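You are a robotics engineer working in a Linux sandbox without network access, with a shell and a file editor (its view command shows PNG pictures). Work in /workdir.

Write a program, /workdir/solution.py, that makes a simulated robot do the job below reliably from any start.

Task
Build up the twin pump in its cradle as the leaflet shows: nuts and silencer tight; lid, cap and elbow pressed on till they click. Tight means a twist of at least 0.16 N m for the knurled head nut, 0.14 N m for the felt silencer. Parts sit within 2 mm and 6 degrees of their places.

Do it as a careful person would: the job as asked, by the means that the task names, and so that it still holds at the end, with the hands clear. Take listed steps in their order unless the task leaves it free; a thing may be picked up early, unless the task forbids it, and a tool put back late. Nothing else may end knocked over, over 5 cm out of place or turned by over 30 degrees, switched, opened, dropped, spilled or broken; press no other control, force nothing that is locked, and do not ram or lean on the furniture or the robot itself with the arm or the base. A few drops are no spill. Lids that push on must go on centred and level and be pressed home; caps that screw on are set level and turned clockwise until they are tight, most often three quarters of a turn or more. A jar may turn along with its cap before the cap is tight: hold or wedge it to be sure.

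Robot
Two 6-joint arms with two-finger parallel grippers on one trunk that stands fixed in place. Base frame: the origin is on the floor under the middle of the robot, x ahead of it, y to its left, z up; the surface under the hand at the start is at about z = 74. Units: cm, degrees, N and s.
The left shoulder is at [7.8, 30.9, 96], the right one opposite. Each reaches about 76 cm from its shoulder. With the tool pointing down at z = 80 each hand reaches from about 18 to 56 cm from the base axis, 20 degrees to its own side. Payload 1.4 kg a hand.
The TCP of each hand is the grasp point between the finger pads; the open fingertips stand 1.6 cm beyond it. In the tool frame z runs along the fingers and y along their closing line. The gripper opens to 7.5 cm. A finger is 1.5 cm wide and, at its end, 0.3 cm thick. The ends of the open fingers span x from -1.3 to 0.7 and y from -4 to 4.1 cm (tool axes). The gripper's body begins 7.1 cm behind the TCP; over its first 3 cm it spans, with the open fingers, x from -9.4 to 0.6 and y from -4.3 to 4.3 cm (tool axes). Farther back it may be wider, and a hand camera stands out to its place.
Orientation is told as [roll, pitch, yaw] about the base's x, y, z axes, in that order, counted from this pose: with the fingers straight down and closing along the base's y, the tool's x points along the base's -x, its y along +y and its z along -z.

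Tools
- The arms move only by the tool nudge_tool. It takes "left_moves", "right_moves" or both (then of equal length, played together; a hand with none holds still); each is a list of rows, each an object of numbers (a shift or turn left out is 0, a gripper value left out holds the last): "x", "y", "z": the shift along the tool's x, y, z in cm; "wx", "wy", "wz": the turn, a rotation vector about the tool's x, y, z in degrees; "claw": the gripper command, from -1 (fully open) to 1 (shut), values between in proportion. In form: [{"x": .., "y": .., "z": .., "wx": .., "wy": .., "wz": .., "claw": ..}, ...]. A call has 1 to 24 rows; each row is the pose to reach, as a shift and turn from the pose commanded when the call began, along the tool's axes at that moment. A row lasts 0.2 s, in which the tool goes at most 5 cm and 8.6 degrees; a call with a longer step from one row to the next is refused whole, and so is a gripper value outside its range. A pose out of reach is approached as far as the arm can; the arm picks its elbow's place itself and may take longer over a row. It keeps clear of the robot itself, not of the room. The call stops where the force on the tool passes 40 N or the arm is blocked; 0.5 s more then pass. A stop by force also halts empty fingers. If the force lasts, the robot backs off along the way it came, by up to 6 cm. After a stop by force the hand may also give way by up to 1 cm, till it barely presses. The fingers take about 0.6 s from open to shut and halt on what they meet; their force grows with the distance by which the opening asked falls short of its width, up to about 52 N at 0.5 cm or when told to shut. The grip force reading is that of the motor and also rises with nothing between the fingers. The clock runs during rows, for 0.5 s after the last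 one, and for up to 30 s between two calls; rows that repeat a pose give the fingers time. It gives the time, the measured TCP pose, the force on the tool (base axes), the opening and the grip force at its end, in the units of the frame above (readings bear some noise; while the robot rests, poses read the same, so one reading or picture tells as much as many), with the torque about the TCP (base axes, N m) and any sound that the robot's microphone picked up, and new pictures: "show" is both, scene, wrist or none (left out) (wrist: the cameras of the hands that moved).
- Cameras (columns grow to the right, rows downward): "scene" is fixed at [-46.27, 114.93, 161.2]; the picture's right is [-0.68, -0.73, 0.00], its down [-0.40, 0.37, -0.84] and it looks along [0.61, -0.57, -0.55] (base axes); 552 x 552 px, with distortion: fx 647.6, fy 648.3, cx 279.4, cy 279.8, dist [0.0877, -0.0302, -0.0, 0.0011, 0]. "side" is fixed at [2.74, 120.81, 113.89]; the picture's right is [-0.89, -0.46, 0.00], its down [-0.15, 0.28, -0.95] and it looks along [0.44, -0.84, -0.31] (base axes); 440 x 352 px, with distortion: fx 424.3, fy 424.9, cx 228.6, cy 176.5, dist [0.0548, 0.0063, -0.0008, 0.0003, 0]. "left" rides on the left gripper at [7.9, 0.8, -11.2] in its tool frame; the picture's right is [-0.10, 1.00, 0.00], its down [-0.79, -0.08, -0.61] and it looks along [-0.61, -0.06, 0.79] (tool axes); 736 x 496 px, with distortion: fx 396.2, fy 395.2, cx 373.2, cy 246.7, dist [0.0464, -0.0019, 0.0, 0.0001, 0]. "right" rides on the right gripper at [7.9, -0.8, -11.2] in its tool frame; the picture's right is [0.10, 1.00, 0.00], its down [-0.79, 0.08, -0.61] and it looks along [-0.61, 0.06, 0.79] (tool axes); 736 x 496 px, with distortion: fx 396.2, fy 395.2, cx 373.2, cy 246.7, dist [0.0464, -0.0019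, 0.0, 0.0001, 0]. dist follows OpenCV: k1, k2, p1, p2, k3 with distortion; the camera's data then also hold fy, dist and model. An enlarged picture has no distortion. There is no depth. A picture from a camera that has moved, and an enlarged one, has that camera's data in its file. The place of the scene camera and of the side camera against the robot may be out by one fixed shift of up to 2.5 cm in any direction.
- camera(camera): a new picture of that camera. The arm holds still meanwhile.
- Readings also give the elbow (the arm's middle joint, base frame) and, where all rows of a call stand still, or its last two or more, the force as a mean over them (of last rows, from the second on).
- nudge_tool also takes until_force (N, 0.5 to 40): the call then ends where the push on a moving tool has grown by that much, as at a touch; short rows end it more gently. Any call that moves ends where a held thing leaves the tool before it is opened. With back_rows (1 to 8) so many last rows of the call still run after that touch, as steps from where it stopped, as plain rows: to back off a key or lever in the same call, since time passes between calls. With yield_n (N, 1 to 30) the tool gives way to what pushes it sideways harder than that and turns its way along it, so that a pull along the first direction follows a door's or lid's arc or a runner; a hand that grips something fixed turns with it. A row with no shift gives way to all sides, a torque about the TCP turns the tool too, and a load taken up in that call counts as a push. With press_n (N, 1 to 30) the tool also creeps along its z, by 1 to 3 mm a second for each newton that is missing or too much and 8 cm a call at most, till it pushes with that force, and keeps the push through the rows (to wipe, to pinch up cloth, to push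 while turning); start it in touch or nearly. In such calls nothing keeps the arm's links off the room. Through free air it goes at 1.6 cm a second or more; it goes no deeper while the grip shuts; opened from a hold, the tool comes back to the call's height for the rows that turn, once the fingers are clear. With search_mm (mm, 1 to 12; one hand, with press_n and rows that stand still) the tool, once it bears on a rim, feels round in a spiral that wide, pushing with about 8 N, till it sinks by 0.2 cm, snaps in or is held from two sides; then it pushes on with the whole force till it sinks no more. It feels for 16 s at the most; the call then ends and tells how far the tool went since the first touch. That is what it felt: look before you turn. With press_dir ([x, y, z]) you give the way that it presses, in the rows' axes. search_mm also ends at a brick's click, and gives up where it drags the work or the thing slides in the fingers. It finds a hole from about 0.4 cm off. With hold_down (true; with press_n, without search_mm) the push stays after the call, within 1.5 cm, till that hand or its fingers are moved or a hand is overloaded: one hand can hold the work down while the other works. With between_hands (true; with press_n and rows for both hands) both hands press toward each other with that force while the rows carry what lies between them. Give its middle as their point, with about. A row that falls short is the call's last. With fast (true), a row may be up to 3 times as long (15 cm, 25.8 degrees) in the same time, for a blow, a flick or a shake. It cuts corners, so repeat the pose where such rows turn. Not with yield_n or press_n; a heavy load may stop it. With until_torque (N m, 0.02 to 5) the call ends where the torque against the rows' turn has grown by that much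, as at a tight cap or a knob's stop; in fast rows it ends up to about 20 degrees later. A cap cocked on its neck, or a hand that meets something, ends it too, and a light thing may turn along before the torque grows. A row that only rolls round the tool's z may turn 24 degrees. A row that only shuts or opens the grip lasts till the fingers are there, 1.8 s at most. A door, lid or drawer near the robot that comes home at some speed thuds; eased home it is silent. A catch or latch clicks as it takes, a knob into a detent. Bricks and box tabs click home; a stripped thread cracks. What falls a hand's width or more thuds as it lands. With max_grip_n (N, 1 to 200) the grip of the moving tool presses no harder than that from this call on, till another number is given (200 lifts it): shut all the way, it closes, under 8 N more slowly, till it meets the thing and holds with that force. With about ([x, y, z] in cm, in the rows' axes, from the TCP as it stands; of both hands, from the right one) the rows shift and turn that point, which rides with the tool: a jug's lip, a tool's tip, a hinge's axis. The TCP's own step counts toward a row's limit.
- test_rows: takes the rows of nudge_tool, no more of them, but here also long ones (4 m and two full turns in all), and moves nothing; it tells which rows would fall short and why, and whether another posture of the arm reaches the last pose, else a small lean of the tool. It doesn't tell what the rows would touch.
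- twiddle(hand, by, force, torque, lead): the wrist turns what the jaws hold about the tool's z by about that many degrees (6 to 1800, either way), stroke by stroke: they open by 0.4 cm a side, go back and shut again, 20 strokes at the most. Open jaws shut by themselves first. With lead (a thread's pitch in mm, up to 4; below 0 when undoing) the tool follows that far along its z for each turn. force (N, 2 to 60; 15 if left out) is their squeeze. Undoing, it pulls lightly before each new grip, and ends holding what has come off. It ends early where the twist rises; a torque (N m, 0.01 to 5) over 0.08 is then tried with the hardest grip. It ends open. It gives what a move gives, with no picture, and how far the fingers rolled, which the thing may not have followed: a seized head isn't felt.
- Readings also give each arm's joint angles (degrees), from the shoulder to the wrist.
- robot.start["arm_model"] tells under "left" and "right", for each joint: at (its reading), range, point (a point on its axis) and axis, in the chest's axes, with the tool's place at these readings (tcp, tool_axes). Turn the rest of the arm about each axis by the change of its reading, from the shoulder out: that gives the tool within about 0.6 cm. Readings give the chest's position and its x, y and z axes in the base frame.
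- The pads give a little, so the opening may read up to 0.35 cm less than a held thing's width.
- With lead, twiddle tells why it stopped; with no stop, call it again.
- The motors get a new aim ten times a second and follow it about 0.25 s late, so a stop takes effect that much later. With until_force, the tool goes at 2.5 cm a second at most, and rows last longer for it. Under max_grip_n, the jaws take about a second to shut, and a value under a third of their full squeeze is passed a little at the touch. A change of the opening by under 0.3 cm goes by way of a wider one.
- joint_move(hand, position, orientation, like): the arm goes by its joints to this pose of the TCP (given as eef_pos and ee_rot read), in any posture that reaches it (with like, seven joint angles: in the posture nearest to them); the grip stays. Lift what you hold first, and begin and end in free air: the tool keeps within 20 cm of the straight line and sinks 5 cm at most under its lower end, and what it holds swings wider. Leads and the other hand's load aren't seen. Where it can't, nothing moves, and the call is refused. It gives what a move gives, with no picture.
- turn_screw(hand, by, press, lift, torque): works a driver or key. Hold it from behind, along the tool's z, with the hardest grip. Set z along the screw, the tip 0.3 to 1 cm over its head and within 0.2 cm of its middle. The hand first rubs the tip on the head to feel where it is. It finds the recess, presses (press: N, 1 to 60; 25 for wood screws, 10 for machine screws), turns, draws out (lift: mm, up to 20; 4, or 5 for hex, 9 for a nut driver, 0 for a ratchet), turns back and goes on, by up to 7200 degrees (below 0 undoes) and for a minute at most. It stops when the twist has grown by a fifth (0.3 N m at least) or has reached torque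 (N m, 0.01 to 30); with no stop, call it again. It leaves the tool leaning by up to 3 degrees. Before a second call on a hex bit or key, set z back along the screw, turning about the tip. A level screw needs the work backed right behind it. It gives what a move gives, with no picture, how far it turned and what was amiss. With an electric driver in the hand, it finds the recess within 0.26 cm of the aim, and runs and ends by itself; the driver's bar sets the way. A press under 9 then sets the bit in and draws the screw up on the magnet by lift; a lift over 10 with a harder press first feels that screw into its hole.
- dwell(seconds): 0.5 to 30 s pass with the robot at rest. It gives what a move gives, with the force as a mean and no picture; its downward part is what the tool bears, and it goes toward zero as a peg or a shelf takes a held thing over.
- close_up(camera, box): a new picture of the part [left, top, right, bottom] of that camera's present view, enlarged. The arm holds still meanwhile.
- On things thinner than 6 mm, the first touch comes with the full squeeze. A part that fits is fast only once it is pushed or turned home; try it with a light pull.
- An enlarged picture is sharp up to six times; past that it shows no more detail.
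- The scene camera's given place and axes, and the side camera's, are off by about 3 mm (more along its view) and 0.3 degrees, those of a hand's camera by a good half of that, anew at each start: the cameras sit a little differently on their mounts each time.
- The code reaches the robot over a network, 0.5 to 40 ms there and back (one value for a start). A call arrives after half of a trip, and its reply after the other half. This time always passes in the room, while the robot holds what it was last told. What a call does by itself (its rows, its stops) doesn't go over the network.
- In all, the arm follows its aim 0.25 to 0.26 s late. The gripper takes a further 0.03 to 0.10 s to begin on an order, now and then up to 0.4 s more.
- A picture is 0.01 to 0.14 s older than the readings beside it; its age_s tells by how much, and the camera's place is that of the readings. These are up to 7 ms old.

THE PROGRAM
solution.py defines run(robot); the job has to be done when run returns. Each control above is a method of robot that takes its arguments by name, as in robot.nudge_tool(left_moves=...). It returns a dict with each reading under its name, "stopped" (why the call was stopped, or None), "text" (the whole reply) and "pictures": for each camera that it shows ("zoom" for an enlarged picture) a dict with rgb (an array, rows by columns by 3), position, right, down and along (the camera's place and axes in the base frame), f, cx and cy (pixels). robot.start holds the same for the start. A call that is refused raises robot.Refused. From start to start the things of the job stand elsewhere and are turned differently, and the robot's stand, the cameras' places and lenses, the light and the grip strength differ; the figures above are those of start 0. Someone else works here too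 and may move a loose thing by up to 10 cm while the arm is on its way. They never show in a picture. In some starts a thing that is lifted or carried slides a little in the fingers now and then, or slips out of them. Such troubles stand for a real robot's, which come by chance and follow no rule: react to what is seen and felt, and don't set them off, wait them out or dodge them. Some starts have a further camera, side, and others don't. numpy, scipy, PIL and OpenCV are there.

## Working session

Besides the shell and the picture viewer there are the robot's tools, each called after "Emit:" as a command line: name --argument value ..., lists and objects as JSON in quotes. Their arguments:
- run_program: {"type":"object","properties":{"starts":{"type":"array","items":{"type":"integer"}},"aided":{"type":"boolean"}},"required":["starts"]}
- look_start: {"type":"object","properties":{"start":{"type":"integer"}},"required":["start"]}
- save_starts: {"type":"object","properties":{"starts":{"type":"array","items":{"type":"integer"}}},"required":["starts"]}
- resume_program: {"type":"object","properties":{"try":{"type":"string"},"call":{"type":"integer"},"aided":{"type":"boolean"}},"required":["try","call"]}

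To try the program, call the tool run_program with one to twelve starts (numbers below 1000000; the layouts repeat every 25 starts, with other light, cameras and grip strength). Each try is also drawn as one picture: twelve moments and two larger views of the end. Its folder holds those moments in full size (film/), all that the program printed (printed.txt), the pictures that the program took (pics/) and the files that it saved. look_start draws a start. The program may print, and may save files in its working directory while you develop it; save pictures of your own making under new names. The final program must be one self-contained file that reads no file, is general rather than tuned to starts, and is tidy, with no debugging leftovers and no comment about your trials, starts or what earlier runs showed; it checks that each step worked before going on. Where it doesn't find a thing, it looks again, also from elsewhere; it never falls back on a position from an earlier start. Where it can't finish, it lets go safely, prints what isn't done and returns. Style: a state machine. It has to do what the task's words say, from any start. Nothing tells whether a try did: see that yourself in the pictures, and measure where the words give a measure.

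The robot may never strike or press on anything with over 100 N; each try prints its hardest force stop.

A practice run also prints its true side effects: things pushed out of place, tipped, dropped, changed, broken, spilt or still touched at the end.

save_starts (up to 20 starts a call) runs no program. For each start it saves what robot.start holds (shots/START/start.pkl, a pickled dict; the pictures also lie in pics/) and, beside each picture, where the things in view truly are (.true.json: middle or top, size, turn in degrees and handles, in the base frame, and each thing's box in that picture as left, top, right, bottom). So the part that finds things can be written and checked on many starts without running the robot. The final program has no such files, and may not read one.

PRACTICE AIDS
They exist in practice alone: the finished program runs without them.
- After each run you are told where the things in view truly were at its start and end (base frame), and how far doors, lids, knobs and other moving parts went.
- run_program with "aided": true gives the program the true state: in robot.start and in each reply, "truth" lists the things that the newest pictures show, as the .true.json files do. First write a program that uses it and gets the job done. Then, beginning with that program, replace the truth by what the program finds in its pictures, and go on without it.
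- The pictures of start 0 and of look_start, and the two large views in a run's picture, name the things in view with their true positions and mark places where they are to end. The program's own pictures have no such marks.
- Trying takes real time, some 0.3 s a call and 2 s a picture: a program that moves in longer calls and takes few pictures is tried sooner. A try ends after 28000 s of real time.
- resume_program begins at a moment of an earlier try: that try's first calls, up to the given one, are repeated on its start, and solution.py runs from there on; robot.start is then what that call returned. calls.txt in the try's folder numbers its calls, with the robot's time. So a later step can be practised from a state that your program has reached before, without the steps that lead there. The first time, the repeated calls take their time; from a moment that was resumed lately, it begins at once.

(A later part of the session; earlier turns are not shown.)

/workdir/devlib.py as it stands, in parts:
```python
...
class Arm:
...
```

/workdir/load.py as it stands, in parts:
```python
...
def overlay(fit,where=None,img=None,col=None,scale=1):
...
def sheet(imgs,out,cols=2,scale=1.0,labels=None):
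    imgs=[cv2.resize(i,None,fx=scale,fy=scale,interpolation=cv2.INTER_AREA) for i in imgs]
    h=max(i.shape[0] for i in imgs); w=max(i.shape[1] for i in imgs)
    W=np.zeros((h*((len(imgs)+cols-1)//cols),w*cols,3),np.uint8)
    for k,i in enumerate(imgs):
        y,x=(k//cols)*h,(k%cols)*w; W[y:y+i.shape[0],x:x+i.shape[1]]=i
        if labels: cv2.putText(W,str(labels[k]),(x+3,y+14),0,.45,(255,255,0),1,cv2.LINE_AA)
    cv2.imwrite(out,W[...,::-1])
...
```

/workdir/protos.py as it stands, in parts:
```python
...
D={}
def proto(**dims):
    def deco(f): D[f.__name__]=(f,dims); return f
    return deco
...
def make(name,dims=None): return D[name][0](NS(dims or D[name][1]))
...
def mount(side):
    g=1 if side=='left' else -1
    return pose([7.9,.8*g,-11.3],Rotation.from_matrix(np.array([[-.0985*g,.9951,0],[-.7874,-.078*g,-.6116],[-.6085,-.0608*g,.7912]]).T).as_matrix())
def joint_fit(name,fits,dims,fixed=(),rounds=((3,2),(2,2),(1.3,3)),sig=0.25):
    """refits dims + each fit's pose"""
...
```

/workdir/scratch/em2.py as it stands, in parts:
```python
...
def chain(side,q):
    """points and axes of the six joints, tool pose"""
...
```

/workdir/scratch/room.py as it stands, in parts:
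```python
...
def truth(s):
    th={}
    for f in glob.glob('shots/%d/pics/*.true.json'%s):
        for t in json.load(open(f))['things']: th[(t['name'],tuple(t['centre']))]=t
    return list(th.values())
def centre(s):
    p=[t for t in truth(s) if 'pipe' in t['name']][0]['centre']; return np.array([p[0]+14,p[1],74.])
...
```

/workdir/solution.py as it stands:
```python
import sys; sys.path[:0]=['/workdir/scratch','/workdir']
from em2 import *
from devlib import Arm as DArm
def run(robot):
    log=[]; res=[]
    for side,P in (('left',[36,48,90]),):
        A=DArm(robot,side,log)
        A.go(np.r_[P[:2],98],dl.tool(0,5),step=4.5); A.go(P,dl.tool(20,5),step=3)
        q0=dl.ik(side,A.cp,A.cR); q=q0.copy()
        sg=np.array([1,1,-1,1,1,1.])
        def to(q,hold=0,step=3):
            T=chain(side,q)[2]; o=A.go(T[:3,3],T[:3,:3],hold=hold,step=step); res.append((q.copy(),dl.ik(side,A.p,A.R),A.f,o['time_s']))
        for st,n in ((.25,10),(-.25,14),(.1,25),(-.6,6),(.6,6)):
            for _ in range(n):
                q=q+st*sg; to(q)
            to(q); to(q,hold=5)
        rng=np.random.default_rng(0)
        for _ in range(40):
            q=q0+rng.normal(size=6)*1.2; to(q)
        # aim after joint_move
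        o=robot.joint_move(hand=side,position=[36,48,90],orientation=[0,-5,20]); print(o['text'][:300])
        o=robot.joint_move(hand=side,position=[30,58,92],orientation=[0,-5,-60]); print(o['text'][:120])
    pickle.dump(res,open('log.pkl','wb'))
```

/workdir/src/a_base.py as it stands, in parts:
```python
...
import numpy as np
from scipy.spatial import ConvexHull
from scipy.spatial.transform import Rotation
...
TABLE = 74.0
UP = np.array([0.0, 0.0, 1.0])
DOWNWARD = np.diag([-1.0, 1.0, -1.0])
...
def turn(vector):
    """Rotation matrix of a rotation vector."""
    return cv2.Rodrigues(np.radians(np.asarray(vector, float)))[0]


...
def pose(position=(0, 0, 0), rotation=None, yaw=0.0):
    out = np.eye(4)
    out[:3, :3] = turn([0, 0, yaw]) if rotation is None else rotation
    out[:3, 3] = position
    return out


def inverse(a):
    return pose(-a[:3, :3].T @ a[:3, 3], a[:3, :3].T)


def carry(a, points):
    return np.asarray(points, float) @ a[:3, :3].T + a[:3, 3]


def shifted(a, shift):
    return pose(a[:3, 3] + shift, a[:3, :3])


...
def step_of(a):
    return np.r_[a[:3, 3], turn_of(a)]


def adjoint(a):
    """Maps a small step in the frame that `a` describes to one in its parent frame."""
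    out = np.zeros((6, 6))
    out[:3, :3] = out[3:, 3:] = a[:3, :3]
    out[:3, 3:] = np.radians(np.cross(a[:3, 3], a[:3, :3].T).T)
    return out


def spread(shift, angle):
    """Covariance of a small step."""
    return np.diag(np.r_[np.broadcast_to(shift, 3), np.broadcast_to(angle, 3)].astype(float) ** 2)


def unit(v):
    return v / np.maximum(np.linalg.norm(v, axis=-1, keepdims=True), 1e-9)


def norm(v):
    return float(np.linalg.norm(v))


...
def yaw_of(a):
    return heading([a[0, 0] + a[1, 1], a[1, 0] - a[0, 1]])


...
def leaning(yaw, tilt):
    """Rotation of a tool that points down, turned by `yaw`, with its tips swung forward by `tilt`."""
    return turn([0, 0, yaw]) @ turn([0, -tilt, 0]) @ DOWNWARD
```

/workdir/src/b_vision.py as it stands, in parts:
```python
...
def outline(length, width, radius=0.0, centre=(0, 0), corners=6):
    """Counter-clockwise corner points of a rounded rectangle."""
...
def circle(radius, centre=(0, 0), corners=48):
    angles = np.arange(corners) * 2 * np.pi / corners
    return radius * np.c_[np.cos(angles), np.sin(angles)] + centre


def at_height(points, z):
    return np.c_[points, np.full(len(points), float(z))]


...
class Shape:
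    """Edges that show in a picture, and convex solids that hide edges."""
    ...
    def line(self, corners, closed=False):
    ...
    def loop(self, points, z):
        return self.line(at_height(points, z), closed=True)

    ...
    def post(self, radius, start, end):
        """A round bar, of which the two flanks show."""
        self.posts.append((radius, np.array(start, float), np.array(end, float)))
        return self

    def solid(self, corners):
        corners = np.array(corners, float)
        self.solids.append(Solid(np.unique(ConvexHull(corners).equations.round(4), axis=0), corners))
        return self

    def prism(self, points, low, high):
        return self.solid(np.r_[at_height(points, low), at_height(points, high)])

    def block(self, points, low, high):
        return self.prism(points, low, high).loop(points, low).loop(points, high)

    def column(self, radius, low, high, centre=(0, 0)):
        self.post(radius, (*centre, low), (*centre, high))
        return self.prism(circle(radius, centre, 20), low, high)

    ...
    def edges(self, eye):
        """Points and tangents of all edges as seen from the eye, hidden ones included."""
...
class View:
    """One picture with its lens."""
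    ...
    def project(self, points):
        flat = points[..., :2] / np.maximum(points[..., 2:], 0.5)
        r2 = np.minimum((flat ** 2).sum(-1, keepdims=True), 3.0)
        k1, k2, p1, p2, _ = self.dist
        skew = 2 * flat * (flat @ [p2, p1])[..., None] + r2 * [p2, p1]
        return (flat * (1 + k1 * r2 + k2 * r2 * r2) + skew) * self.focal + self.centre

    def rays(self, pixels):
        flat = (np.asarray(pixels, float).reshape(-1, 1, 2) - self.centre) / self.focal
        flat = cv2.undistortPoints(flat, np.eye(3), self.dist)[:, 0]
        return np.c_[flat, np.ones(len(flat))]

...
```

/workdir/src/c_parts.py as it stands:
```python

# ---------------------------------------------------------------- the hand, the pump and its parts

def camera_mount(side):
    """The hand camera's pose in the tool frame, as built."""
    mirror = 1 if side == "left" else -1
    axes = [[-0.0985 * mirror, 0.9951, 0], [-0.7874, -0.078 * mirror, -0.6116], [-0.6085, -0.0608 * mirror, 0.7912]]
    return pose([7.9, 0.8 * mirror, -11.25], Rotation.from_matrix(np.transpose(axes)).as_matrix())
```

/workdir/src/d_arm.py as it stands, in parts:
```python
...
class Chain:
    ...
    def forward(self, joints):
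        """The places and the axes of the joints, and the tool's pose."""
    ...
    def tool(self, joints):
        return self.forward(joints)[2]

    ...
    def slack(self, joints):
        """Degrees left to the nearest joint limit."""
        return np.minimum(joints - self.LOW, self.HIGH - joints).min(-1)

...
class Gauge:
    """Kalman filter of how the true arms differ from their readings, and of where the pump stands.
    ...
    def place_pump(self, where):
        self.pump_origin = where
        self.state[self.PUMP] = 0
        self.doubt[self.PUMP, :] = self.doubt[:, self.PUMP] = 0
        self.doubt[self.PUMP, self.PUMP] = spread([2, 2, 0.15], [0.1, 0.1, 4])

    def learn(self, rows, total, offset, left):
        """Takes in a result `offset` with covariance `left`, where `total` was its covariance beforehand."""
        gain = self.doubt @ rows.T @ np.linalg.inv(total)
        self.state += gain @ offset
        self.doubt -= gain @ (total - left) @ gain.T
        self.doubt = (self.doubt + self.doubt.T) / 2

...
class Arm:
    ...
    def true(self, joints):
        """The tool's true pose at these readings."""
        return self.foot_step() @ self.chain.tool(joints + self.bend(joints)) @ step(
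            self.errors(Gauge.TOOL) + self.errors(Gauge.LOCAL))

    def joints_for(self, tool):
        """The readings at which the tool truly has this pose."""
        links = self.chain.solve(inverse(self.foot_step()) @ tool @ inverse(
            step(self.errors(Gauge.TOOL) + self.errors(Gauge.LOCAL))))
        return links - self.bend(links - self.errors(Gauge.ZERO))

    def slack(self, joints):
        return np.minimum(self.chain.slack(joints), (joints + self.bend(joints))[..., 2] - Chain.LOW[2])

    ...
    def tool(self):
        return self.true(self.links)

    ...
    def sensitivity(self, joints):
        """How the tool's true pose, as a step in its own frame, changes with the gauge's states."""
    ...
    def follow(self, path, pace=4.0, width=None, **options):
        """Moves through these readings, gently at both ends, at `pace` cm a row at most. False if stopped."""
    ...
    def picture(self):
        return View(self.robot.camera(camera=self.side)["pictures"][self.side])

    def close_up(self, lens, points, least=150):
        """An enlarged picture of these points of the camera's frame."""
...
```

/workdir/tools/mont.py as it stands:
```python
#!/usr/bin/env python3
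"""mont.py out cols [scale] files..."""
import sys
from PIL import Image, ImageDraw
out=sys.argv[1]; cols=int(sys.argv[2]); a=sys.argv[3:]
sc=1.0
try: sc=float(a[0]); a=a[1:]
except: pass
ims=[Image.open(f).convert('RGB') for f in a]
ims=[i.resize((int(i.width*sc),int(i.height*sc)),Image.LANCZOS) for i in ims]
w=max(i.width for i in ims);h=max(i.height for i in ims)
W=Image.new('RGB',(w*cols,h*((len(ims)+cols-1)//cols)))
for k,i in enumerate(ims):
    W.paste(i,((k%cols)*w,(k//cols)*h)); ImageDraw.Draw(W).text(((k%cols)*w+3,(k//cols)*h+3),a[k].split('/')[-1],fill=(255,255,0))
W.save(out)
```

```bash
cd /workdir && cat >> src/c_parts.py <<'EOF'

def hand_balls(side, width):
    """Centres and radii of balls that fill the hand, in the tool frame. The fingers' ends come first."""
    balls = []
    for z, back, thick in ((1.3, -0.8, 0.32), (0.7, -1.3, 0.42), (0.0, -1.8, 0.53), (-0.8, -2.4, 0.65),
                           (-1.7, -3.1, 0.9), (-2.7, -3.9, 1.3), (-3.9, -4.9, 1.8), (-5.4, -7.8, 2.4)):
        radius = thick / 2
        for x in np.linspace(0.65 - radius, back + radius, int((0.65 - back - thick) / max(radius, 0.45)) + 2):
            balls += [(x, sign * (width / 2 + radius), z, radius + 0.02 * (1.3 - z)) for sign in (-1, 1)]
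    reach = max(4.4, width / 2 + 2.6) - 1.1
    balls += [(x, y, -7.9, 1.6) for x in np.linspace(-8.3, 0.1, 5) for y in np.linspace(-reach, reach, 5)]
    balls += [(-4.4, 0, z, 3.5) for z in (-11, -14, -17, -20)] + [(-8.2, 0, -10.5, 2.2)]
    camera = camera_mount(side) @ [0, 0, -1.2, 1]
    balls += [(*np.interp(k, [0, 7], [0, 1]) * (camera[:3] - [-1, 0, -13]) + [-1, 0, -13], 1.0) for k in range(7)]
    balls.append((*camera[:3], 1.75))
    balls = np.array(balls)
    return balls[:, :3], balls[:, 3]


def hand_cover(width):
    """The solids of the hand that stand in its camera's view, in the tool frame."""
    shape = Shape()
    finger = np.array([(0.6, 0, 1.55), (-0.8, 0, 1.4), (0.6, 0.33, 1.55), (-0.8, 0.33, 1.4), (0.72, 0, -6),
                       (0.72, 2.4, -5.4), (-4.8, 0, -3.8), (-7.8, 0, -5.6), (-7.8, 2.4, -5.6)]) + [0, width / 2, 0]
    shape.solid(finger[:7].tolist() + [(-4.8, width / 2 + 2.0, -5.6)]).solid(finger[4:])
    shape.solid((finger[:7] * [1, -1, 1]).tolist() + [(-4.8, -width / 2 - 2.0, -5.6)]).solid(finger[4:] * [1, -1, 1])
    return shape.prism(outline(10.6, 11 + 0.4 * width, 0, (-4.1, 0)), -10, -6.4)


def finger_shape(side, width):
    """The edges of the fingers and their carriages, in the tool frame."""
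    mirror, half = 1 if side == "left" else -1, width / 2
    shape = Shape()
    for sign in (-1, 1):
        back = (-4.743, 0.096, -3.788) if sign < 0 and half > 3 else (-3.553, 0.064, -2.256)
        for corners in ([(0.587, 0.296, 1.379), (0.649, 0.722, -1.274)], [(0.649, 0.722, -1.274), (0.719, 2.325, -5.353)],
                        [(0.437, -0.012, 1.479), (-0.777, -0.012, 1.32)], [(-0.777, -0.012, 1.32), back],
                        [(0.587, 0.03, 1.479), (0.587, 0.15, 1.479)], [(0.587, 0.15, 1.479), (0.587, 0.27, 1.479)]):
            shape.line((np.array(corners) + [0, half, 0]) * [1, sign * mirror, 1])
    shape.line([(1.145, mirror * (-half - 0.4), -6.574), (1.145, mirror * (-half - 2.0), -6.574)])
    return shape.line([(1.119, mirror * max(half - 3.1, 0.5 - half), -6.756), (1.119, mirror * (half - 0.6), -6.756)])


def leaflet_shape():
    corners = [(0, -21, 1.0), (0, 21, 1.0), (14.9, 21, 27.0), (14.9, -21, 27.0)]
    shape = Shape(0.8)
    for k in range(4):
        shape.line([corners[k - 1], corners[k]])
    return shape.solid(corners + [(x, y, 0) for x in (0, 22) for y in (-21, 21)])

EOF
cat > src/e_route.py <<'EOF'

# ---------------------------------------------------------------- room to move

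class Space:
    """The room that an arm has among obstacles, with a given opening and load."""

    ROOMY = 1.5

    def __init__(self, arm, obstacles, width, load=None):
        self.arm, self.obstacles = arm, obstacles
        self.centres, self.radii = hand_balls(arm.side, width)
        self.low = self.centres[:, 2] > -0.5
        if load is not None:
            self.centres = np.r_[self.centres, load]
            self.radii = np.r_[self.radii, np.zeros(len(load))]
            self.low = np.r_[self.low, np.ones(len(load), bool)]

    def gaps(self, joints, enough=ROOMY, graze=0.0):
        """The narrowest gap at each posture. Fingertips and load may come `graze` nearer to the table."""
        tools = self.arm.true(joints)
        centres = self.centres @ tools[:, :3, :3].transpose(0, 2, 1) + tools[:, None, :3, 3]
        places, axes, _ = self.arm.chain.forward(joints)
        motor = -self.arm.chain.sign * axes[:, 4]
        links = [places[:, 2] + share * (places[:, 3] - places[:, 2]) for share in (0.3, 0.5, 0.7, 0.85, 1.0)]
        links += [places[:, 3:5].mean(1), places[:, 4] + 3.5 * motor, places[:, 4] + 6.5 * motor]
        centres = np.concatenate([centres, np.stack(links, 1)], 1)
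        radii = np.r_[self.radii, np.full(len(links), 4.6)]
        above = centres[..., 2] - radii - TABLE + graze * np.r_[self.low, np.zeros(len(links))]
        return np.minimum(self.obstacles.gaps(centres, radii, enough), above).min(1)

    def route(self, start, goal):
        """Readings along a clear way between two postures, or None."""
        ends = np.array([start, goal])
        end_gaps = np.minimum(self.gaps(ends), self.ROOMY)
        end_places = self.arm.chain.tool(ends)[:, :3, 3]

        def leg(a, b):
            count = int(np.abs((b - a) * [1.0, 1.0, 0.8, 0.5, 0.4, 0.3]).max() / 1.2) + 1
            return a + np.outer(np.arange(1, count + 1) / count, b - a)

        def clear(joints):
            away = np.linalg.norm(self.arm.chain.tool(joints)[:, None, :3, 3] - end_places, axis=2)
            need = np.minimum((end_gaps - 0.15 + 0.15 * away).min(1), self.ROOMY - 0.01)
            return (self.gaps(joints) >= need) & (self.arm.slack(joints) > 0)

        if clear(leg(start, goal)).all():
            return leg(start, goal)
        random = np.random.default_rng(0)
        for count, wander in ((60, 1.0), (150, 1.6)):
            nodes = start + np.outer(random.uniform(-0.5, 1.5, count).clip(0, 1), goal - start)
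            change = random.normal(size=(count, 6)) * [4, 0, 9, 6, 4, 8] * wander
            change[:, 1] = -random.uniform(2, 32 * wander, count)
            change[:, 3] -= change[:, 1] * random.uniform(0.3, 1, count) + change[:, 2]
            nodes = nodes + change
            raised = np.array([shifted(tool, UP * rise) for tool in self.arm.true(ends) for rise in (2, 4, 7, 11, 16)])
            nodes = np.r_[self.arm.joints_for(raised), nodes]
            nodes = nodes[self.arm.slack(nodes) > 3]
            nodes = np.r_[ends, nodes[clear(nodes)]]
            lengths = np.linalg.norm((nodes[:, None] - nodes) * [1.0, 1.0, 0.8, 0.5, 0.4, 0.3], axis=2) + 4
            lengths[0, 1] = lengths[1, 0] = np.inf
            checked = set()
            for _ in range(4 * count):
                total, before = dijkstra(np.where(np.isfinite(lengths), lengths, 0), indices=1, return_predecessors=True)
                if not np.isfinite(total[0]):
                    break
                stops = [0]
                while stops[-1] != 1:
                    stops.append(before[stops[-1]])
                for a, b in zip(stops, stops[1:]):
                    if (a, b) not in checked and not clear(leg(nodes[a], nodes[b])).all():
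                        lengths[a, b] = lengths[b, a] = np.inf
                        break
                    checked.add((a, b))
                else:
                    return np.concatenate([leg(nodes[a], nodes[b]) for a, b in zip(stops, stops[1:])])
        return None

EOF
sed -i 's/^from scipy.spatial import ConvexHull/from scipy.sparse.csgraph import dijkstra\nfrom scipy.spatial import ConvexHull/' src/a_base.py
cat > scratch/collect.py <<'EOF'
import sys; sys.path[:0]=['/workdir/scratch','/workdir']
from protos import *
EXTRA={2:dict(silencer=(32.8,45.3),cap=(30.9,55.9),lid=(46,-14.4),elbow=(55,13.7))}
def sight(arm,view,shape,where,own,pump=False,cover=None,keep=3,tries=1500):
    g=arm.gauge; A=adjoint(inverse(where)@arm.tool); rows=-A@arm.sensitivity(arm.links)
    if pump: rows[:,Gauge.PUMP]=np.eye(6)
    total=rows@g.doubt@rows.T+own
    f=Fit(view,shape,inverse(arm.camera)@where,total,cover).run(keep,tries)
    f.rows,f.total=rows,total
    return f
def accept(arm,f):
    arm.gauge.learn(f.rows,f.total,step_of(inverse(f.guess)@f.pose),np.linalg.inv(np.linalg.inv(f.total)+f.info))
def run(robot):
    g=Gauge(); arms={s:Arm(robot,s,g) for s in ('left','right')}
    tr=robot.start['truth']; tr=tr['things'] if isinstance(tr,dict) else tr
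    st=int(os.getcwd().split('start')[-1])
    from room import truth,centre
    os.chdir('/workdir'); tr=truth(st); C=centre(st); os.chdir(glob.glob('/workdir/runs/*_start%d'%st) and sorted(glob.glob('/workdir/runs/*_start%d'%st))[-1])
    g.place_pump(pose(C)); P=make('pump')
    things=[(t['name'],np.array(t['centre']),t['yaw'],t['size']) for t in tr]
    sv=View(robot.start['pictures']['scene']); f=Fit(sv,P,inverse(sv.stated)@pose(C),spread(1.5,.3)).run(4,2500); cam=pose(C)@inverse(f.pose)
    ex=dict(EXTRA.get(st,{}))
    if st==4:
        for n,u,h in (('cap',(208,340),1),('silencer',(326,443),2.8),('lid',(430,205),.6),('elbow',(431,236),1.5)):
            r=cam[:3,:3]@sv.rays([u])[0]; ex[n]=(cam[:3,3]+r*(74+h-cam[2,3])/r[2])[:2]
    for n,p in ex.items():
        h=dict(cap=2,silencer=5.6,lid=1.3,elbow=3.2)[n]; things.append((n,np.r_[p,74+h/2],0,[5,5,h]))
    obs=Shape().add(P,pose(C)).add(leaflet_shape(),pose(C+[22,-31,0])).prism(outline(24.5,87,0,(4.2,0)),79,86).prism(outline(4,300,0,(C[0]+50,0)),70,200)
    for n,c,y,s in things: obs.add(Shape().prism(outline(s[0]+1,s[1]+1),0,c[2]+s[2]/2-74+.3),pose([c[0],c[1],74],yaw=y))
    rng=np.random.default_rng(st); out=[]
    def views(arm,target,dist,n=400):
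        sp=Space(arm,obs,7.5); T=[]
        for _ in range(n):
            R=turn([0,0,rng.uniform(-150,150)])@turn([rng.uniform(-20,20),-rng.uniform(-30,40),0])@DOWNWARD
            d=R@unit(np.array([-.5,0,.866])); T.append(pose(target-d*dist-R@arm.mount[:3,3],R))
        T=np.array(T); q=arm.joints_for(T); k=arm.slack(q)>5; q=q[k]
        return q[sp.gaps(q,2.5)>2] if len(q) else q
    def go(arm,q):
        p=Space(arm,obs,7.5).route(arm.joints,q)
        return p is not None and arm.follow(p)
    for side,arm in arms.items():
        lens=arm.picture(); cov=Shape().add(hand_cover(7.5),inverse(arm.mount))
        f=Fit(lens,finger_shape(side,arm.width),inverse(arm.mount),adjoint(arm.mount)@spread(.12,.25)@adjoint(arm.mount).T).run(2,500); arm.mount=inverse(f.pose)
        for q in views(arm,C+[0,0,8],30 if side=='left' else 42,1500)[:3]:
            if not go(arm,q): continue
            f=sight(arm,arm.picture(),P,g.pump,spread(.01,.05),True,cov,4,2500); print(side,'pump %.2f'%f.score,step_of(inverse(f.guess)@f.pose))
            if f.score>.6: accept(arm,f)
        done={}
        for n,c,y,s in things:
            if (c[1]>12)!=(side=='left') or done.get(n,0)>=1: continue
            done[n]=1
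            Q=views(arm,c,20 if s[1]>6 else 17,1500)
            if len(Q)<4: Q=views(arm,c,25,1500)
            if not len(Q): continue
            dirs=unit(carry(np.eye(4),(arm.true(Q)@arm.mount)[:,:3,3])-c); ch=[int(np.argmax(dirs[:,2]))]
            while len(ch)<(3 if n not in ex else 5): ch.append(int(np.argmax(np.min([np.linalg.norm(dirs-dirs[k],axis=1) for k in ch],0))))
            for k in ch:
                if not go(arm,Q[k]): print('no way',n); continue
                r=max(s)*.62+.5; box=c+np.array(list(itertools.product((-r,r),(-r,r),(-s[2]/2,s[2]/2))))*[.8,.8,1]
                v=arm.close_up(lens,carry(inverse(arm.camera),box),123)
                out.append(dict(name=n,centre=c,yaw=y,size=s,camera=arm.camera,mount=arm.mount,pic=dict(rgb=v.rgb,f=v.focal[0],fy=v.focal[1],cx=v.centre[0],cy=v.centre[1],position=[0,0,0],right=[1,0,0],down=[0,1,0],along=[0,0,1])))
        go(arm,arm.joints_for(pose([22,52 if side=='left' else -52,102],leaning(50 if side=='left' else -50,5))))
    pickle.dump((out,g.pump,C),open('log.pkl','wb')); print(step_of(inverse(pose(C))@g.pump))
EOF
cp scratch/collect.py solution.py; python3 -c "import solution"
```

```text
(no output)
```

Emit:
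run_program --starts '[2,4]' --aided true

```text
start 2: the program ran to its end; ended at 322 s after 156 calls; force stops 0; side effects: none; picture: runs/012_start2/film.png
truly, at the start (base frame, cm): twin cylinder sleeve middle [60.2, 43.5, 75.6], turned 71.0 degrees; pegged valve plate middle [61.8, 26.3, 74.8], turned 43.0 degrees; reed valve middle [24.1, 63.9, 74.4], turned 94.0 degrees; head gasket middle [40.5, 63.0, 75.8], turned -90.0 degrees; black intake head middle [49.4, 49.6, 75.1], turned 129.0 degrees; twin cylinder sleeve middle [60.7, 11.4, 75.6], turned -19.0 degrees; pegged valve plate middle [41.0, 2.5, 74.8], turned -96.0 degrees; reed valve middle [26.6, 7.2, 74.4], turned 57.0 degrees; head gasket middle [57.0, -21.0, 75.8], turned -90.0 degrees; silver outlet head middle [26.8, -19.9, 75.1], turned 62.0 degrees; copper link pipe middle [29.0, 21.0, 76.4], turned -90.0 degrees; twin pump capacitor middle [63.1, 62.2, 77.6], turned 97.0 degrees; knurled head nut middle [31.8, 34.2, 74.7], turned 147.0 degrees; knurled head nut middle [54.1, 60.6, 74.7], turned 68.0 degrees; knurled head nut middle [57.6, 0.5, 74.7], turned -123.0 degrees; knurled head nut middle [47.7, -6.4, 74.7], turned 75.0 degrees
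truly, at the end (base frame, cm): twin cylinder sleeve middle [60.2, 43.5, 75.6], turned 71.0 degrees; pegged valve plate middle [61.8, 26.3, 74.8], turned 43.0 degrees; reed valve middle [24.1, 63.9, 74.4], turned 94.0 degrees; head gasket middle [40.5, 63.0, 75.8], turned -90.0 degrees; black intake head middle [49.4, 49.6, 75.1], turned 129.0 degrees; twin cylinder sleeve middle [60.7, 11.4, 75.6], turned -19.0 degrees; pegged valve plate middle [41.0, 2.5, 74.8], turned -96.0 degrees; reed valve middle [26.6, 7.2, 74.4], turned 57.0 degrees; head gasket middle [57.0, -21.0, 75.8], turned -90.0 degrees; silver outlet head middle [26.8, -19.9, 75.1], turned 62.0 degrees; copper link pipe middle [29.0, 21.0, 76.4], turned -90.0 degrees; twin pump capacitor middle [63.1, 62.2, 77.6], turned 97.0 degrees; knurled head nut middle [31.8, 34.2, 74.7], turned 147.0 degrees; knurled head nut middle [54.1, 60.6, 74.7], turned 68.0 degrees; knurled head nut middle [57.6, 0.5, 74.7], turned -123.0 degrees; knurled head nut middle [47.7, -6.4, 74.7], turned 75.0 degrees
left pump 0.80 [-0.02 -1.13  0.71 -2.76  0.32 -1.15]
left pump 0.87 [-0.3   0.49 -0.22  0.81  1.7  -0.31]
left pump 0.82 [-0.07  0.08 -0.09 -0.04  0.15  0.03]
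right pump 0.84 [-1.82 -1.53 -1.17 -0.37  4.27 -1.96]
right pump 0.82 [-0.   -0.6  -0.08  0.33  0.01 -0.27]
right pump 0.79 [-0.19 -0.01 -0.3  -0.24  0.41  0.13]
[ 0.37 -0.04  0.    0.02  0.03  0.13]

start 4: the program ran to its end; ended at 358 s after 166 calls; force stops 0; side effects: none; picture: runs/012_start4/film.png
truly, at the start (base frame, cm): twin cylinder sleeve middle [50.2, 72.6, 75.6], turned -46.0 degrees; pegged valve plate middle [42.4, 39.4, 74.8], turned -164.0 degrees; reed valve middle [52.4, 34.9, 74.4], turned -16.0 degrees; head gasket middle [40.6, 62.9, 75.8], turned -88.0 degrees; black intake head middle [56.7, 62.6, 75.1], turned 93.0 degrees; twin cylinder sleeve middle [40.1, 3.4, 75.6], turned -1.0 degrees; pegged valve plate middle [48.9, 3.6, 74.8], turned -95.0 degrees; reed valve middle [24.9, -18.3, 74.4], turned -35.0 degrees; head gasket middle [57.0, -21.0, 75.8], turned -90.0 degrees; silver outlet head middle [49.9, -9.3, 75.1], turned -41.0 degrees; copper link pipe middle [29.0, 21.0, 76.4], turned -90.0 degrees; twin pump capacitor middle [38.2, 54.2, 77.6], turned 82.0 degrees; knurled head nut middle [64.0, 28.9, 74.7], turned 43.0 degrees; knurled head nut middle [30.9, 36.8, 74.7], turned 120.0 degrees; knurled head nut middle [64.6, -2.6, 74.7], turned 93.0 degrees; knurled head nut middle [61.8, 23.5, 74.7], turned -139.0 degrees
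truly, at the end (base frame, cm): twin cylinder sleeve middle [50.2, 72.6, 75.6], turned -46.0 degrees; pegged valve plate middle [42.4, 39.4, 74.8], turned -164.0 degrees; reed valve middle [52.4, 34.9, 74.4], turned -16.0 degrees; head gasket middle [40.6, 62.9, 75.8], turned -88.0 degrees; black intake head middle [56.7, 62.6, 75.1], turned 93.0 degrees; twin cylinder sleeve middle [40.1, 3.4, 75.6], turned -1.0 degrees; pegged valve plate middle [48.9, 3.6, 74.8], turned -95.0 degrees; reed valve middle [24.9, -18.3, 74.4], turned -35.0 degrees; head gasket middle [57.0, -21.0, 75.8], turned -90.0 degrees; silver outlet head middle [49.9, -9.3, 75.1], turned -41.0 degrees; copper link pipe middle [29.0, 21.0, 76.4], turned -90.0 degrees; twin pump capacitor middle [38.2, 54.2, 77.6], turned 82.0 degrees; knurled head nut middle [64.0, 28.9, 74.7], turned 43.0 degrees; knurled head nut middle [30.9, 36.8, 74.7], turned 120.0 degrees; knurled head nut middle [64.6, -2.6, 74.7], turned 93.0 degrees; knurled head nut middle [61.8, 23.5, 74.7], turned -139.0 degrees
left pump 0.79 [ 0.23 -0.6   1.54 -1.46 -2.13  0.75]
left pump 0.80 [-0.11  0.08 -0.13  0.24  0.34 -0.04]
left pump 0.81 [ 1.08  0.22 -0.05 -0.72 -1.77  0.38]
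right pump 0.74 [ 0.7   1.74  2.06  1.32 -2.19  1.31]
right pump 0.78 [ 0.14  0.05 -0.   -0.04 -0.07 -0.1 ]
right pump 0.77 [ 0.49 -0.31 -0.2   0.1  -0.7  -0.21]
[-0.82  0.06  0.09 -0.02  0.03  0.12]
```

```bash
cd /workdir && cat > scratch/v1.py <<'EOF'
from protos import *
O=[o for s in (2,4) for o in pickle.load(open('runs/012_start%d/log.pkl'%s,'rb'))[0]]
import collections; print(collections.Counter(o['name'] for o in O))
a=[(k,o) for k,o in enumerate(O) if o['name'] in ('elbow','silencer')]
sheet([o['pic']['rgb'] for k,o in a],'/tmp/h.png',4,.52,[k for k,o in a])
a=[(k,o) for k,o in enumerate(O) if o['name'] in ('lid','cap','twin pump capacitor','copper link pipe')]
sheet([o['pic']['rgb'] for k,o in a],'/tmp/h2.png',6,.35,[k for k,o in a])
EOF
./py scratch/v1.py
```

```text
Counter({'twin cylinder sleeve': 12, 'pegged valve plate': 12, 'reed valve': 12, 'head gasket': 12, 'knurled head nut': 12, 'silencer': 10, 'cap': 10, 'elbow': 10, 'lid': 10, 'black intake head': 6, 'copper link pipe': 6, 'twin pump capacitor': 6, 'silver outlet head': 6})
```

View /tmp/h.png

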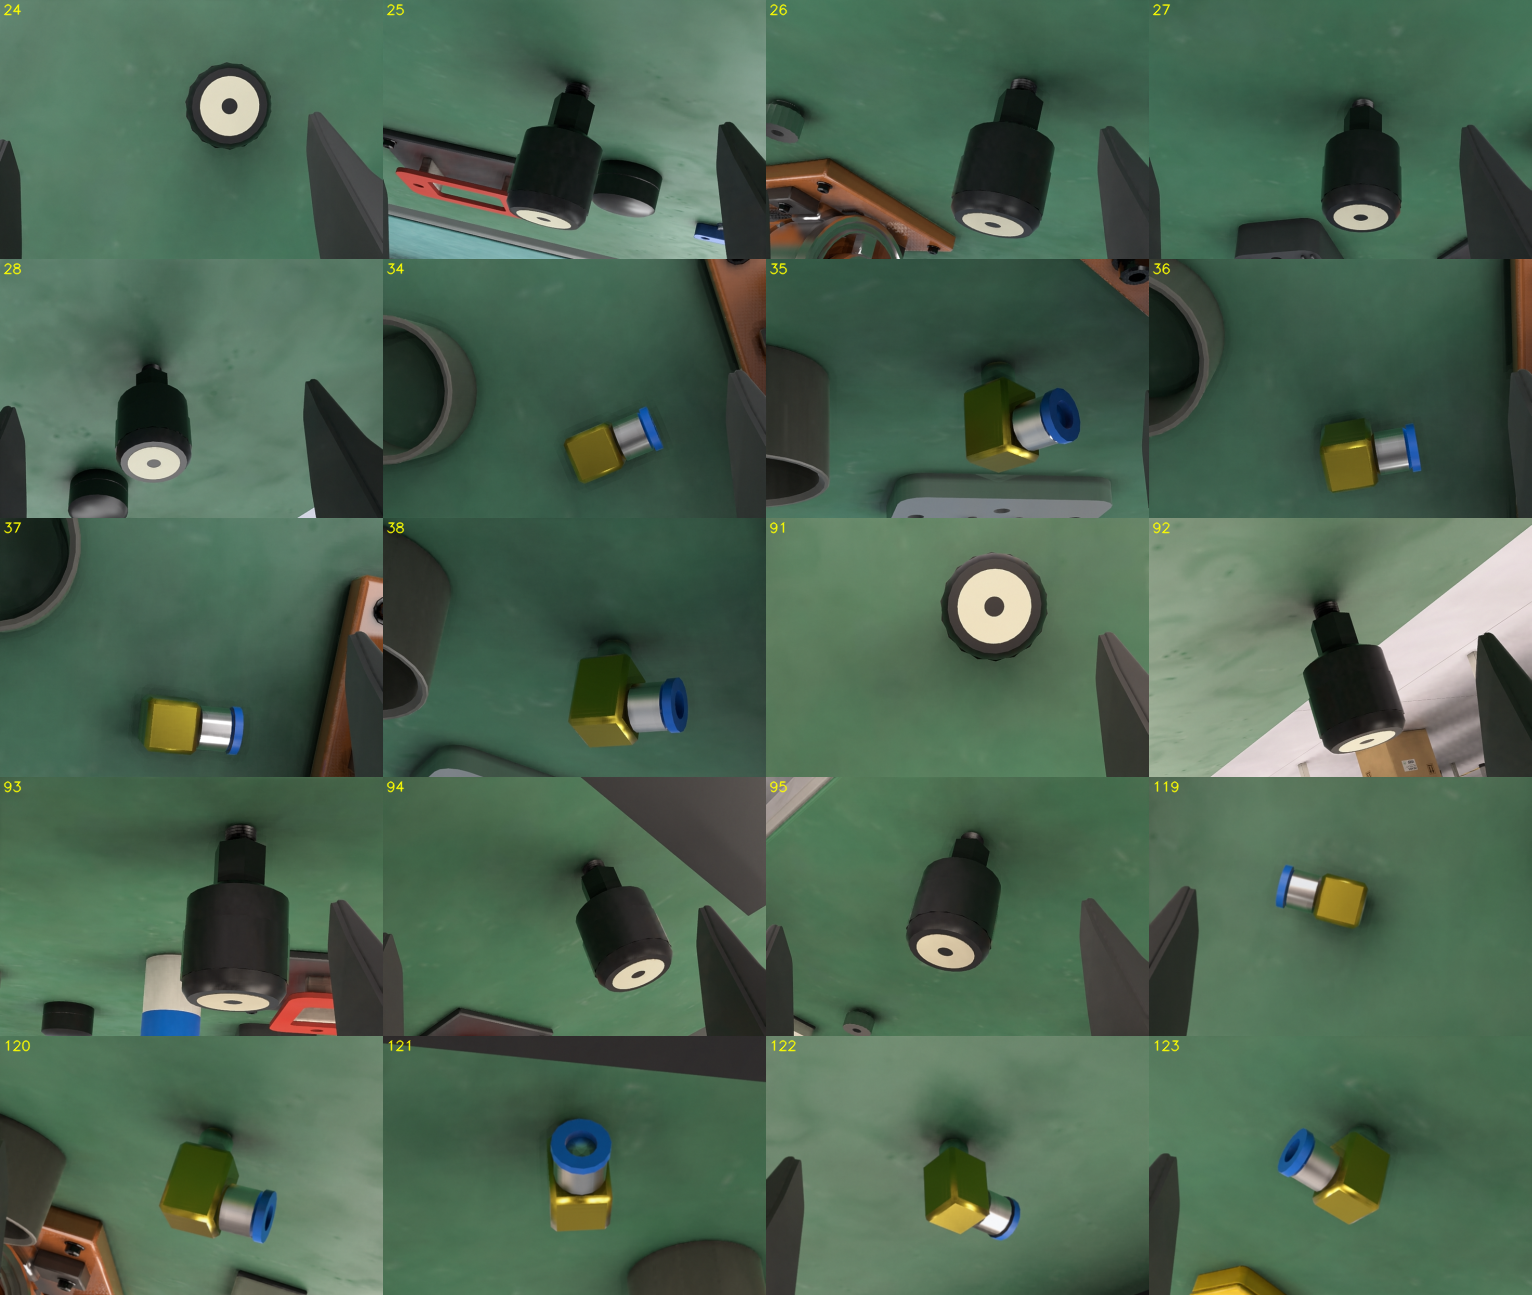

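View /tmp/h2.png

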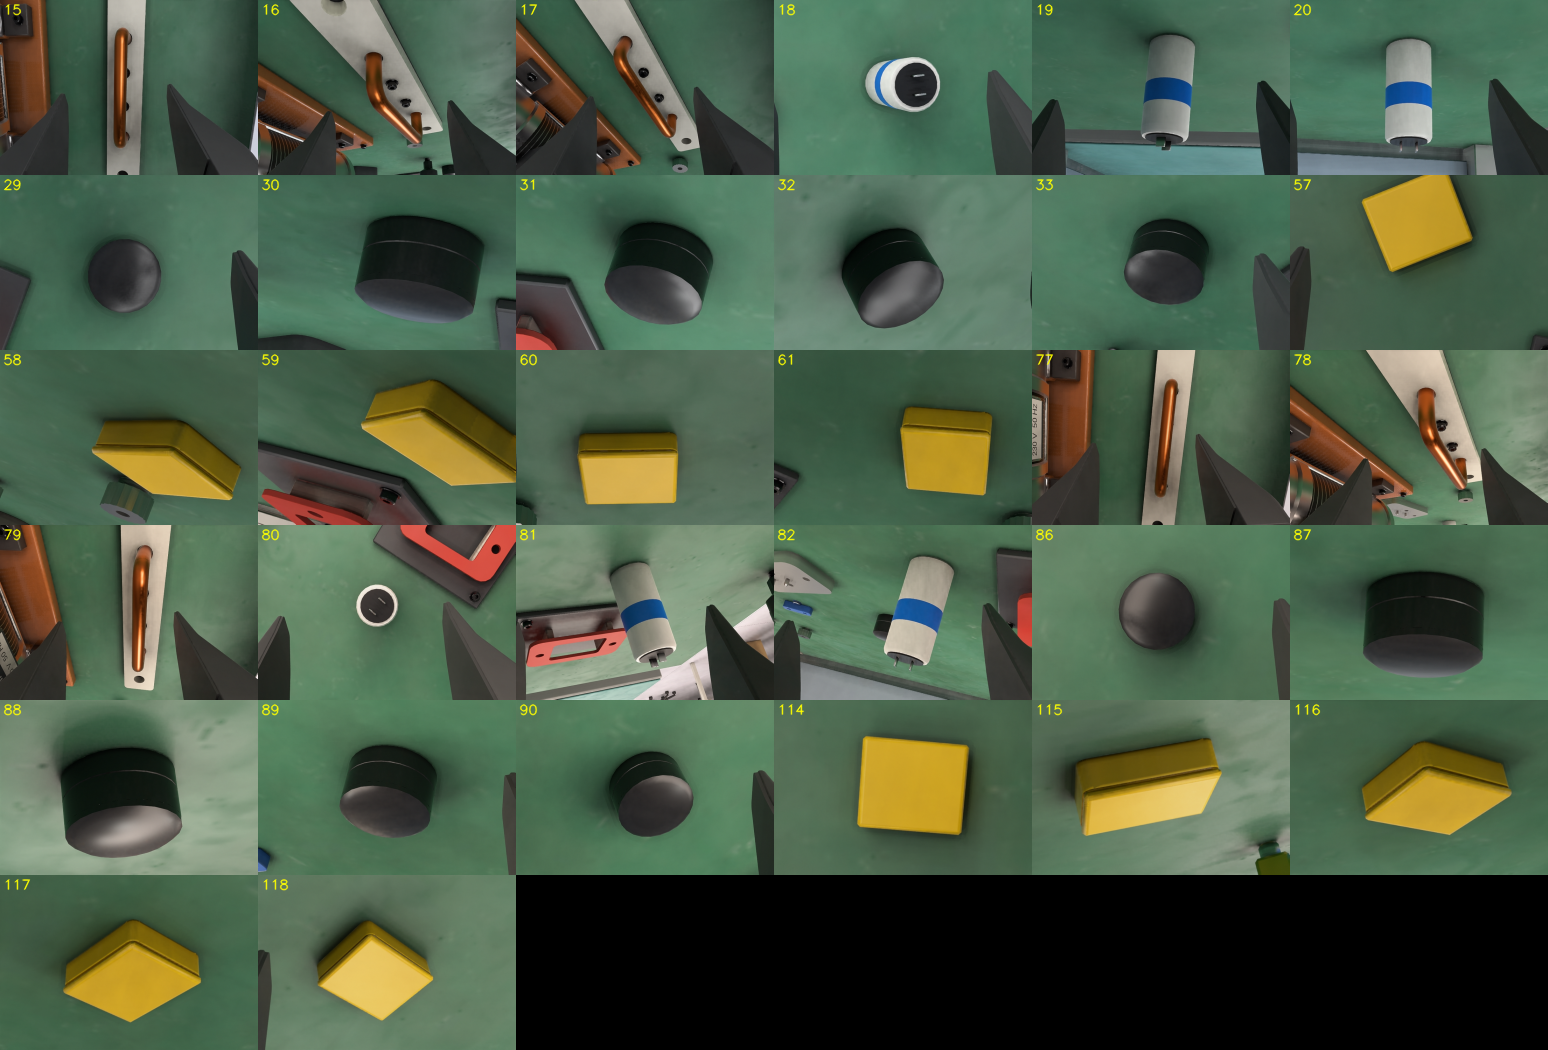

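```bash
cd /workdir && cat >> protos.py <<'EOF'

@proto(l=8.8,w=5.6,r=1.0,h=1.0,hx=3.4,hr=.36,py=1.1,pr=.35,gx=.98,gr=.16,gz=1.55,tz=1.7,tr=.07)
def plate(d):
    s=Shape(.25); s.block(outline(d.l,d.w,d.r),0,d.h)
    for k in (-1,1):
        s.ring(d.hr,d.h,(k*d.hx,0)).ring(d.pr,d.h,(0,k*d.py)).post(d.gr,(k*d.gx,0,d.h+.12),(k*d.gx,0,d.h+.42)).ring(d.tr,d.tz,(k*d.gx,0))
    return s
@proto(l=8.8,w=5.6,r=1.0,h=.3,hx=3.4,hr=.36,wl=4.4,ww=3.4,wr=.3)
def gasket(d):
    s=Shape(.25); s.block(outline(d.l,d.w,d.r),0,d.h).loop(outline(d.wl,d.ww,d.wr),d.h)
    for k in (-1,1): s.ring(d.hr,d.h,(k*d.hx,0))
    return s
@proto(l=8.8,w=5.6,r=1.0,h=2.0,hx=3.4,hr=.36,by=1.45,br=.8,bi=.48,bz=2.02,biz=1.8,sy=1.45,sr=.72,si=.42,sz=2.02,siz=1.8)
def head(d):
    s=Shape(.25); s.block(outline(d.l,d.w,d.r),0,d.h)
    for k in (-1,1): s.ring(d.hr,d.h,(k*d.hx,0))
    s.ring(d.br,d.bz,(0,-d.by)).ring(d.sr,d.sz,(0,d.sy))
    return s
@proto(l=3.4,w=1.15,r=.25,h=.78,hx=1.0,hr=.24,wl=3.0,ww=1.0,wz=.2,sl=2.85,sw=.8,sz=.25)
def reed(d):
    s=Shape(.15); s.block(outline(d.l,d.w,d.r),0,d.h).loop(outline(d.ww,d.wl,d.ww/2-.01),d.wz).loop(outline(d.sw,d.sl,d.sw/2-.01),d.sz)
    for k in (-1,1): s.ring(d.hr,d.h,(k*d.hx,0))
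    return s
@proto(r=2.5,ro=2.48,ri=2.22,h=3.2)
def sleeve(d):
    return Shape(.25).column(d.r,0,d.h).ring(d.r,0).ring(d.ro,d.h).ring(d.ri,d.h)
@proto(r=1.03,rt=1.02,ri=.3,h=1.4)
def nut(d):
    return Shape(.12).column(d.r,0,d.h).ring(d.r,0).ring(d.rt,d.h).ring(d.ri,d.h)
@proto(r=1.5,h=6.5,rt=1.45,rd=1.12,zd=6.6,b0=2.9,b1=4.5)
def capacitor(d):
    return Shape(.2).column(d.r,0,d.h).ring(d.r,0.05).ring(d.rt,d.h).ring(d.rd,d.zd).ring(d.r+.01,d.b0).ring(d.r+.01,d.b1)
@proto(r=1.75,h=2.0,rt=1.73,zs=.8)
def cap(d):
    return Shape(.15).column(d.r,0,d.h).ring(d.r,0).ring(d.rt,d.h)
@proto(l=4.0,w=4.4,h=1.3,r=.1,lb=4.0,wb=4.4,rb=.2)
def lid(d):
    s=Shape(.2).prism(outline(d.l,d.w,d.r),0,d.h).loop(outline(d.l,d.w,d.r),d.h).loop(outline(d.lb,d.wb,d.rb),0)
    return s
@proto(r=1.25,z0=2.3,z1=5.2,h=5.6,rf=.85,rd=.22,rn=.62,zn=.7,rs=.36,r0=1.2)
def silencer(d):
    s=Shape(.15).column(d.r,d.z0+.1,d.z1).ring(d.r0,d.z0).ring(d.rf,d.h).ring(d.rd,d.h).column(d.rn,d.zn,d.z0).column(d.rs,0,d.zn).ring(d.rs,0)
    return s.solid(np.r_[at_height(circle(d.r,(0,0),20),d.z1),at_height(circle(1.0,(0,0),20),d.h)])
@proto(a=1.3,z0=.8,h=3.0,r=.12,tz=2.2,tr=.52,c0=1.45,c1=1.72,cr=.6,ci=.3,rs=.36)
def elbow(d):
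    s=Shape(.12).block(outline(d.a,d.a,d.r),d.z0,d.h).column(d.rs,0,d.z0)
    for x,y in outline(d.a-.06,d.a-.06): s.line([(x,y,d.z0+.1),(x,y,d.h-.1)])
    s.post(d.tr,(0,-d.a/2,d.tz),(0,-d.c0,d.tz))
    def ring(r,y): c=circle(r); return np.c_[c[:,0],np.full(len(c),-y),c[:,1]+d.tz]
    s.line(ring(d.cr,d.c0),True).line(ring(d.cr,d.c1),True).line(ring(d.ci,d.c1),True).post(d.cr,(0,-d.c0,d.tz),(0,-d.c1,d.tz))
    return s.solid(np.r_[ring(d.cr,d.c0),ring(d.cr,d.c1)][::3]).solid(np.r_[ring(d.tr,.6),ring(d.tr,d.c0)][::3])
@proto(y=4.55,r=.5,z=3.8,b=1.0,rl=.5,hl=20,hw=2.6,hz=1.2,hy=7.9,hr=.5)
def pipe(d):
    s=Shape(.2)
    s.post(d.r,(0,-d.y+d.b,d.z),(0,d.y-d.b,d.z)).solid([(d.r*np.cos(a),y,d.z+d.r*np.sin(a)) for a in np.arange(12)*np.pi/6 for y in (-d.y,d.y)])
    for k in (-1,1):
        s.column(d.rl,d.hz,d.z-d.b,(0,k*d.y))
        P=[(0,k*(d.y-d.b+d.b*np.cos(a)),d.z-d.b+d.b*np.sin(a)) for a in np.linspace(0,np.pi/2,4)]
        for a,b in zip(P,P[1:]): s.post(d.r,a,b)
        s.ring(d.hr,d.hz,(0,k*d.hy))
    return s.loop(outline(d.hw,d.hl,.2),d.hz)
EOF
cat > scratch/dims.py <<'EOF'
from protos import *
from scipy.optimize import least_squares
NAMES={'plate':['pegged valve plate'],'gasket':['head gasket'],'head':['black intake head','silver outlet head'],'reed':['reed valve'],'sleeve':['twin cylinder sleeve'],'nut':['knurled head nut'],'capacitor':['twin pump capacitor'],'pipe':['copper link pipe']}
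FIX={'plate':['l'],'gasket':['l'],'head':['l'],'reed':[],'sleeve':['r'],'nut':['h'],'capacitor':['r'],'silencer':['h']}
O=[dict(o,st=s) for s in (2,4) for o in pickle.load(open('runs/012_start%d/log.pkl'%s,'rb'))[0]]
for name in sys.argv[1:]:
    fits=[]; shape=make(name); groups={}
    for o in O:
        if o['name'] in NAMES.get(name,[name]): groups.setdefault((o['st'],tuple(o['centre'])),[]).append(o)
    for G in groups.values():
        o=G[0]; z=o['centre'][2]-o['size'][2]/2; z=74 if z<74.2 or name=='pipe' else 75.7
        W=pose([*o['centre'][:2],z],yaw=o['yaw']+90); known=name in NAMES
        for k,o in enumerate(G):
            v=View(o['pic']); cov=Shape().add(hand_cover(7.5),inverse(o['mount'])); best=None
            if known or k:
                cands=[(W@pose(yaw=a),spread([.35,.35,.12],[.5,.5,1.5 if known else 3])) for a in ((0,180) if name=='head' else (0,))]
            else: cands=[(W@pose(yaw=a),spread([1.5,1.5,.12],[.5,.5,12])) for a in (range(0,360,30) if name=='elbow' else range(0,180,30) if name=='lid' else (0,))]
            for w,dbt in cands:
                f=Fit(v,shape,inverse(o['camera'])@w,dbt,cov).run(4,2500)
                if best is None or f.rank>best.rank: best=f
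            if not known and k==0:
                p=o['camera']@best.pose; W=pose([*p[:2,3],z],yaw=yaw_of(p)); best.guess=inverse(o['camera'])@W
            fits.append(best)
    dims=joint_fit(name,fits,D[name][1],fixed=FIX.get(name,()),rounds=((5,3),(3,3),(1.8,4)))
    print('   ',np.round([f.score for f in fits],2))
    ims=[]
    for f in fits[:12]:
        im=overlay(f); px=f.view.project(carry(f.pose,f.shape.edges(inverse(f.pose)[:3,3])[0])); c=(px.min(0)+px.max(0))/2; r=np.ptp(px,axis=0).max()*.58
        ims.append(cv2.warpAffine(im,np.array([[128/r,0,128-c[0]*128/r],[0,128/r,128-c[1]*128/r]]),(256,256),flags=cv2.INTER_AREA))
    sheet(ims[:6],'/tmp/d_%s.png'%name,6)
EOF
(./py scratch/dims.py plate gasket head reed sleeve nut & ./py scratch/dims.py capacitor cap lid silencer elbow pipe; wait); python3 tools/mont.py /tmp/h.png 1 /tmp/d_{plate,gasket,head,reed,sleeve,nut}.png; python3 tools/mont.py /tmp/h2.png 1 /tmp/d_{capacitor,cap,lid,silencer,elbow,pipe}.png
```

```text
plate w=5.603, r=1.024, h=0.978, hx=3.393, hr=0.330, py=1.098, pr=0.329, gx=0.988, gr=0.191, gz=1.550?, tz=1.573, tr=0.029
    [0.97 0.98 0.92 0.97 0.87 0.98 0.97 0.93 0.95 0.94 0.93 0.95]
gasket w=5.611, r=1.030, h=0.286, hx=3.390, hr=0.361, wl=4.761, ww=3.573, wr=0.402
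    [1.   0.98 1.   1.   0.99 0.99 1.   1.   0.88 1.   0.99 1.  ]
head w=5.594, r=1.021, h=2.184, hx=3.399, hr=0.331, by=1.442?, br=0.786?, bi=0.480?, bz=2.032?, biz=1.800?, sy=1.403, sr=0.659, si=0.420?, sz=2.168, siz=1.800?
    [0.98 0.96 0.96 0.98 0.97 0.97 0.97 0.95 0.36 0.96 0.97 0.98]
reed l=3.407, w=1.198, r=0.315, h=0.767, hx=0.999, hr=0.248, wl=2.811, ww=0.803, wz=0.194, sl=2.811, sw=0.802, sz=0.194
    [0.99 0.91 0.9  0.98 0.89 0.97 0.97 0.93 0.95 0.99 0.86 0.94]
sleeve ro=2.471, ri=2.350, h=3.193
    [0.84 0.93 0.92 0.23 0.91 0.93 0.69 0.78 0.93 0.53 0.97 0.92]
nut r=1.048, rt=1.035, ri=0.326
    [0.73 0.79 0.84 0.77 0.76 0.78 0.84 0.82 0.74 0.81 0.79 0.81]
capacitor h=6.354, rt=1.413, rd=1.197, zd=6.394, b0=2.915, b1=4.303
    [0.99 0.93 0.93 0.78 0.91 0.91]
cap r=1.775, h=1.882, rt=1.775, zs=0.800?
    [0.8  0.94 0.99 0.99 0.99 0.8  0.93 0.89 1.   0.98]
lid l=3.925, w=4.314, h=1.263, r=0.145, lb=3.724?, wb=4.303, rb=0.228?
    [0.91 0.73 0.8  0.69 0.7  0.64 0.81 0.64 0.63 0.6 ]
silencer r=1.480, z0=2.337, z1=5.200?, rf=1.099, rd=0.281, rn=0.698, zn=0.700?, rs=0.401, r0=1.459
    [0.05 0.79 0.67 0.76 0.8  0.06 0.67 0.34 0.82 0.42]
elbow a=1.546, z0=0.738?, h=2.755?, r=0.231, tz=2.014?, tr=0.671, c0=1.774, c1=1.769, cr=0.659, ci=0.503, rs=0.488
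    [0.82 0.55 0.85 0.67 0.62 0.76 0.67 0.59 0.73 0.63]
pipe y=4.030?, r=0.398, z=3.878?, b=0.517?, rl=0.445, hl=21.378?, hw=2.469, hz=1.146?, hy=8.130?, hr=0.747
    [0.72 0.63 0.57 0.76 0.51 0.7 ]
```

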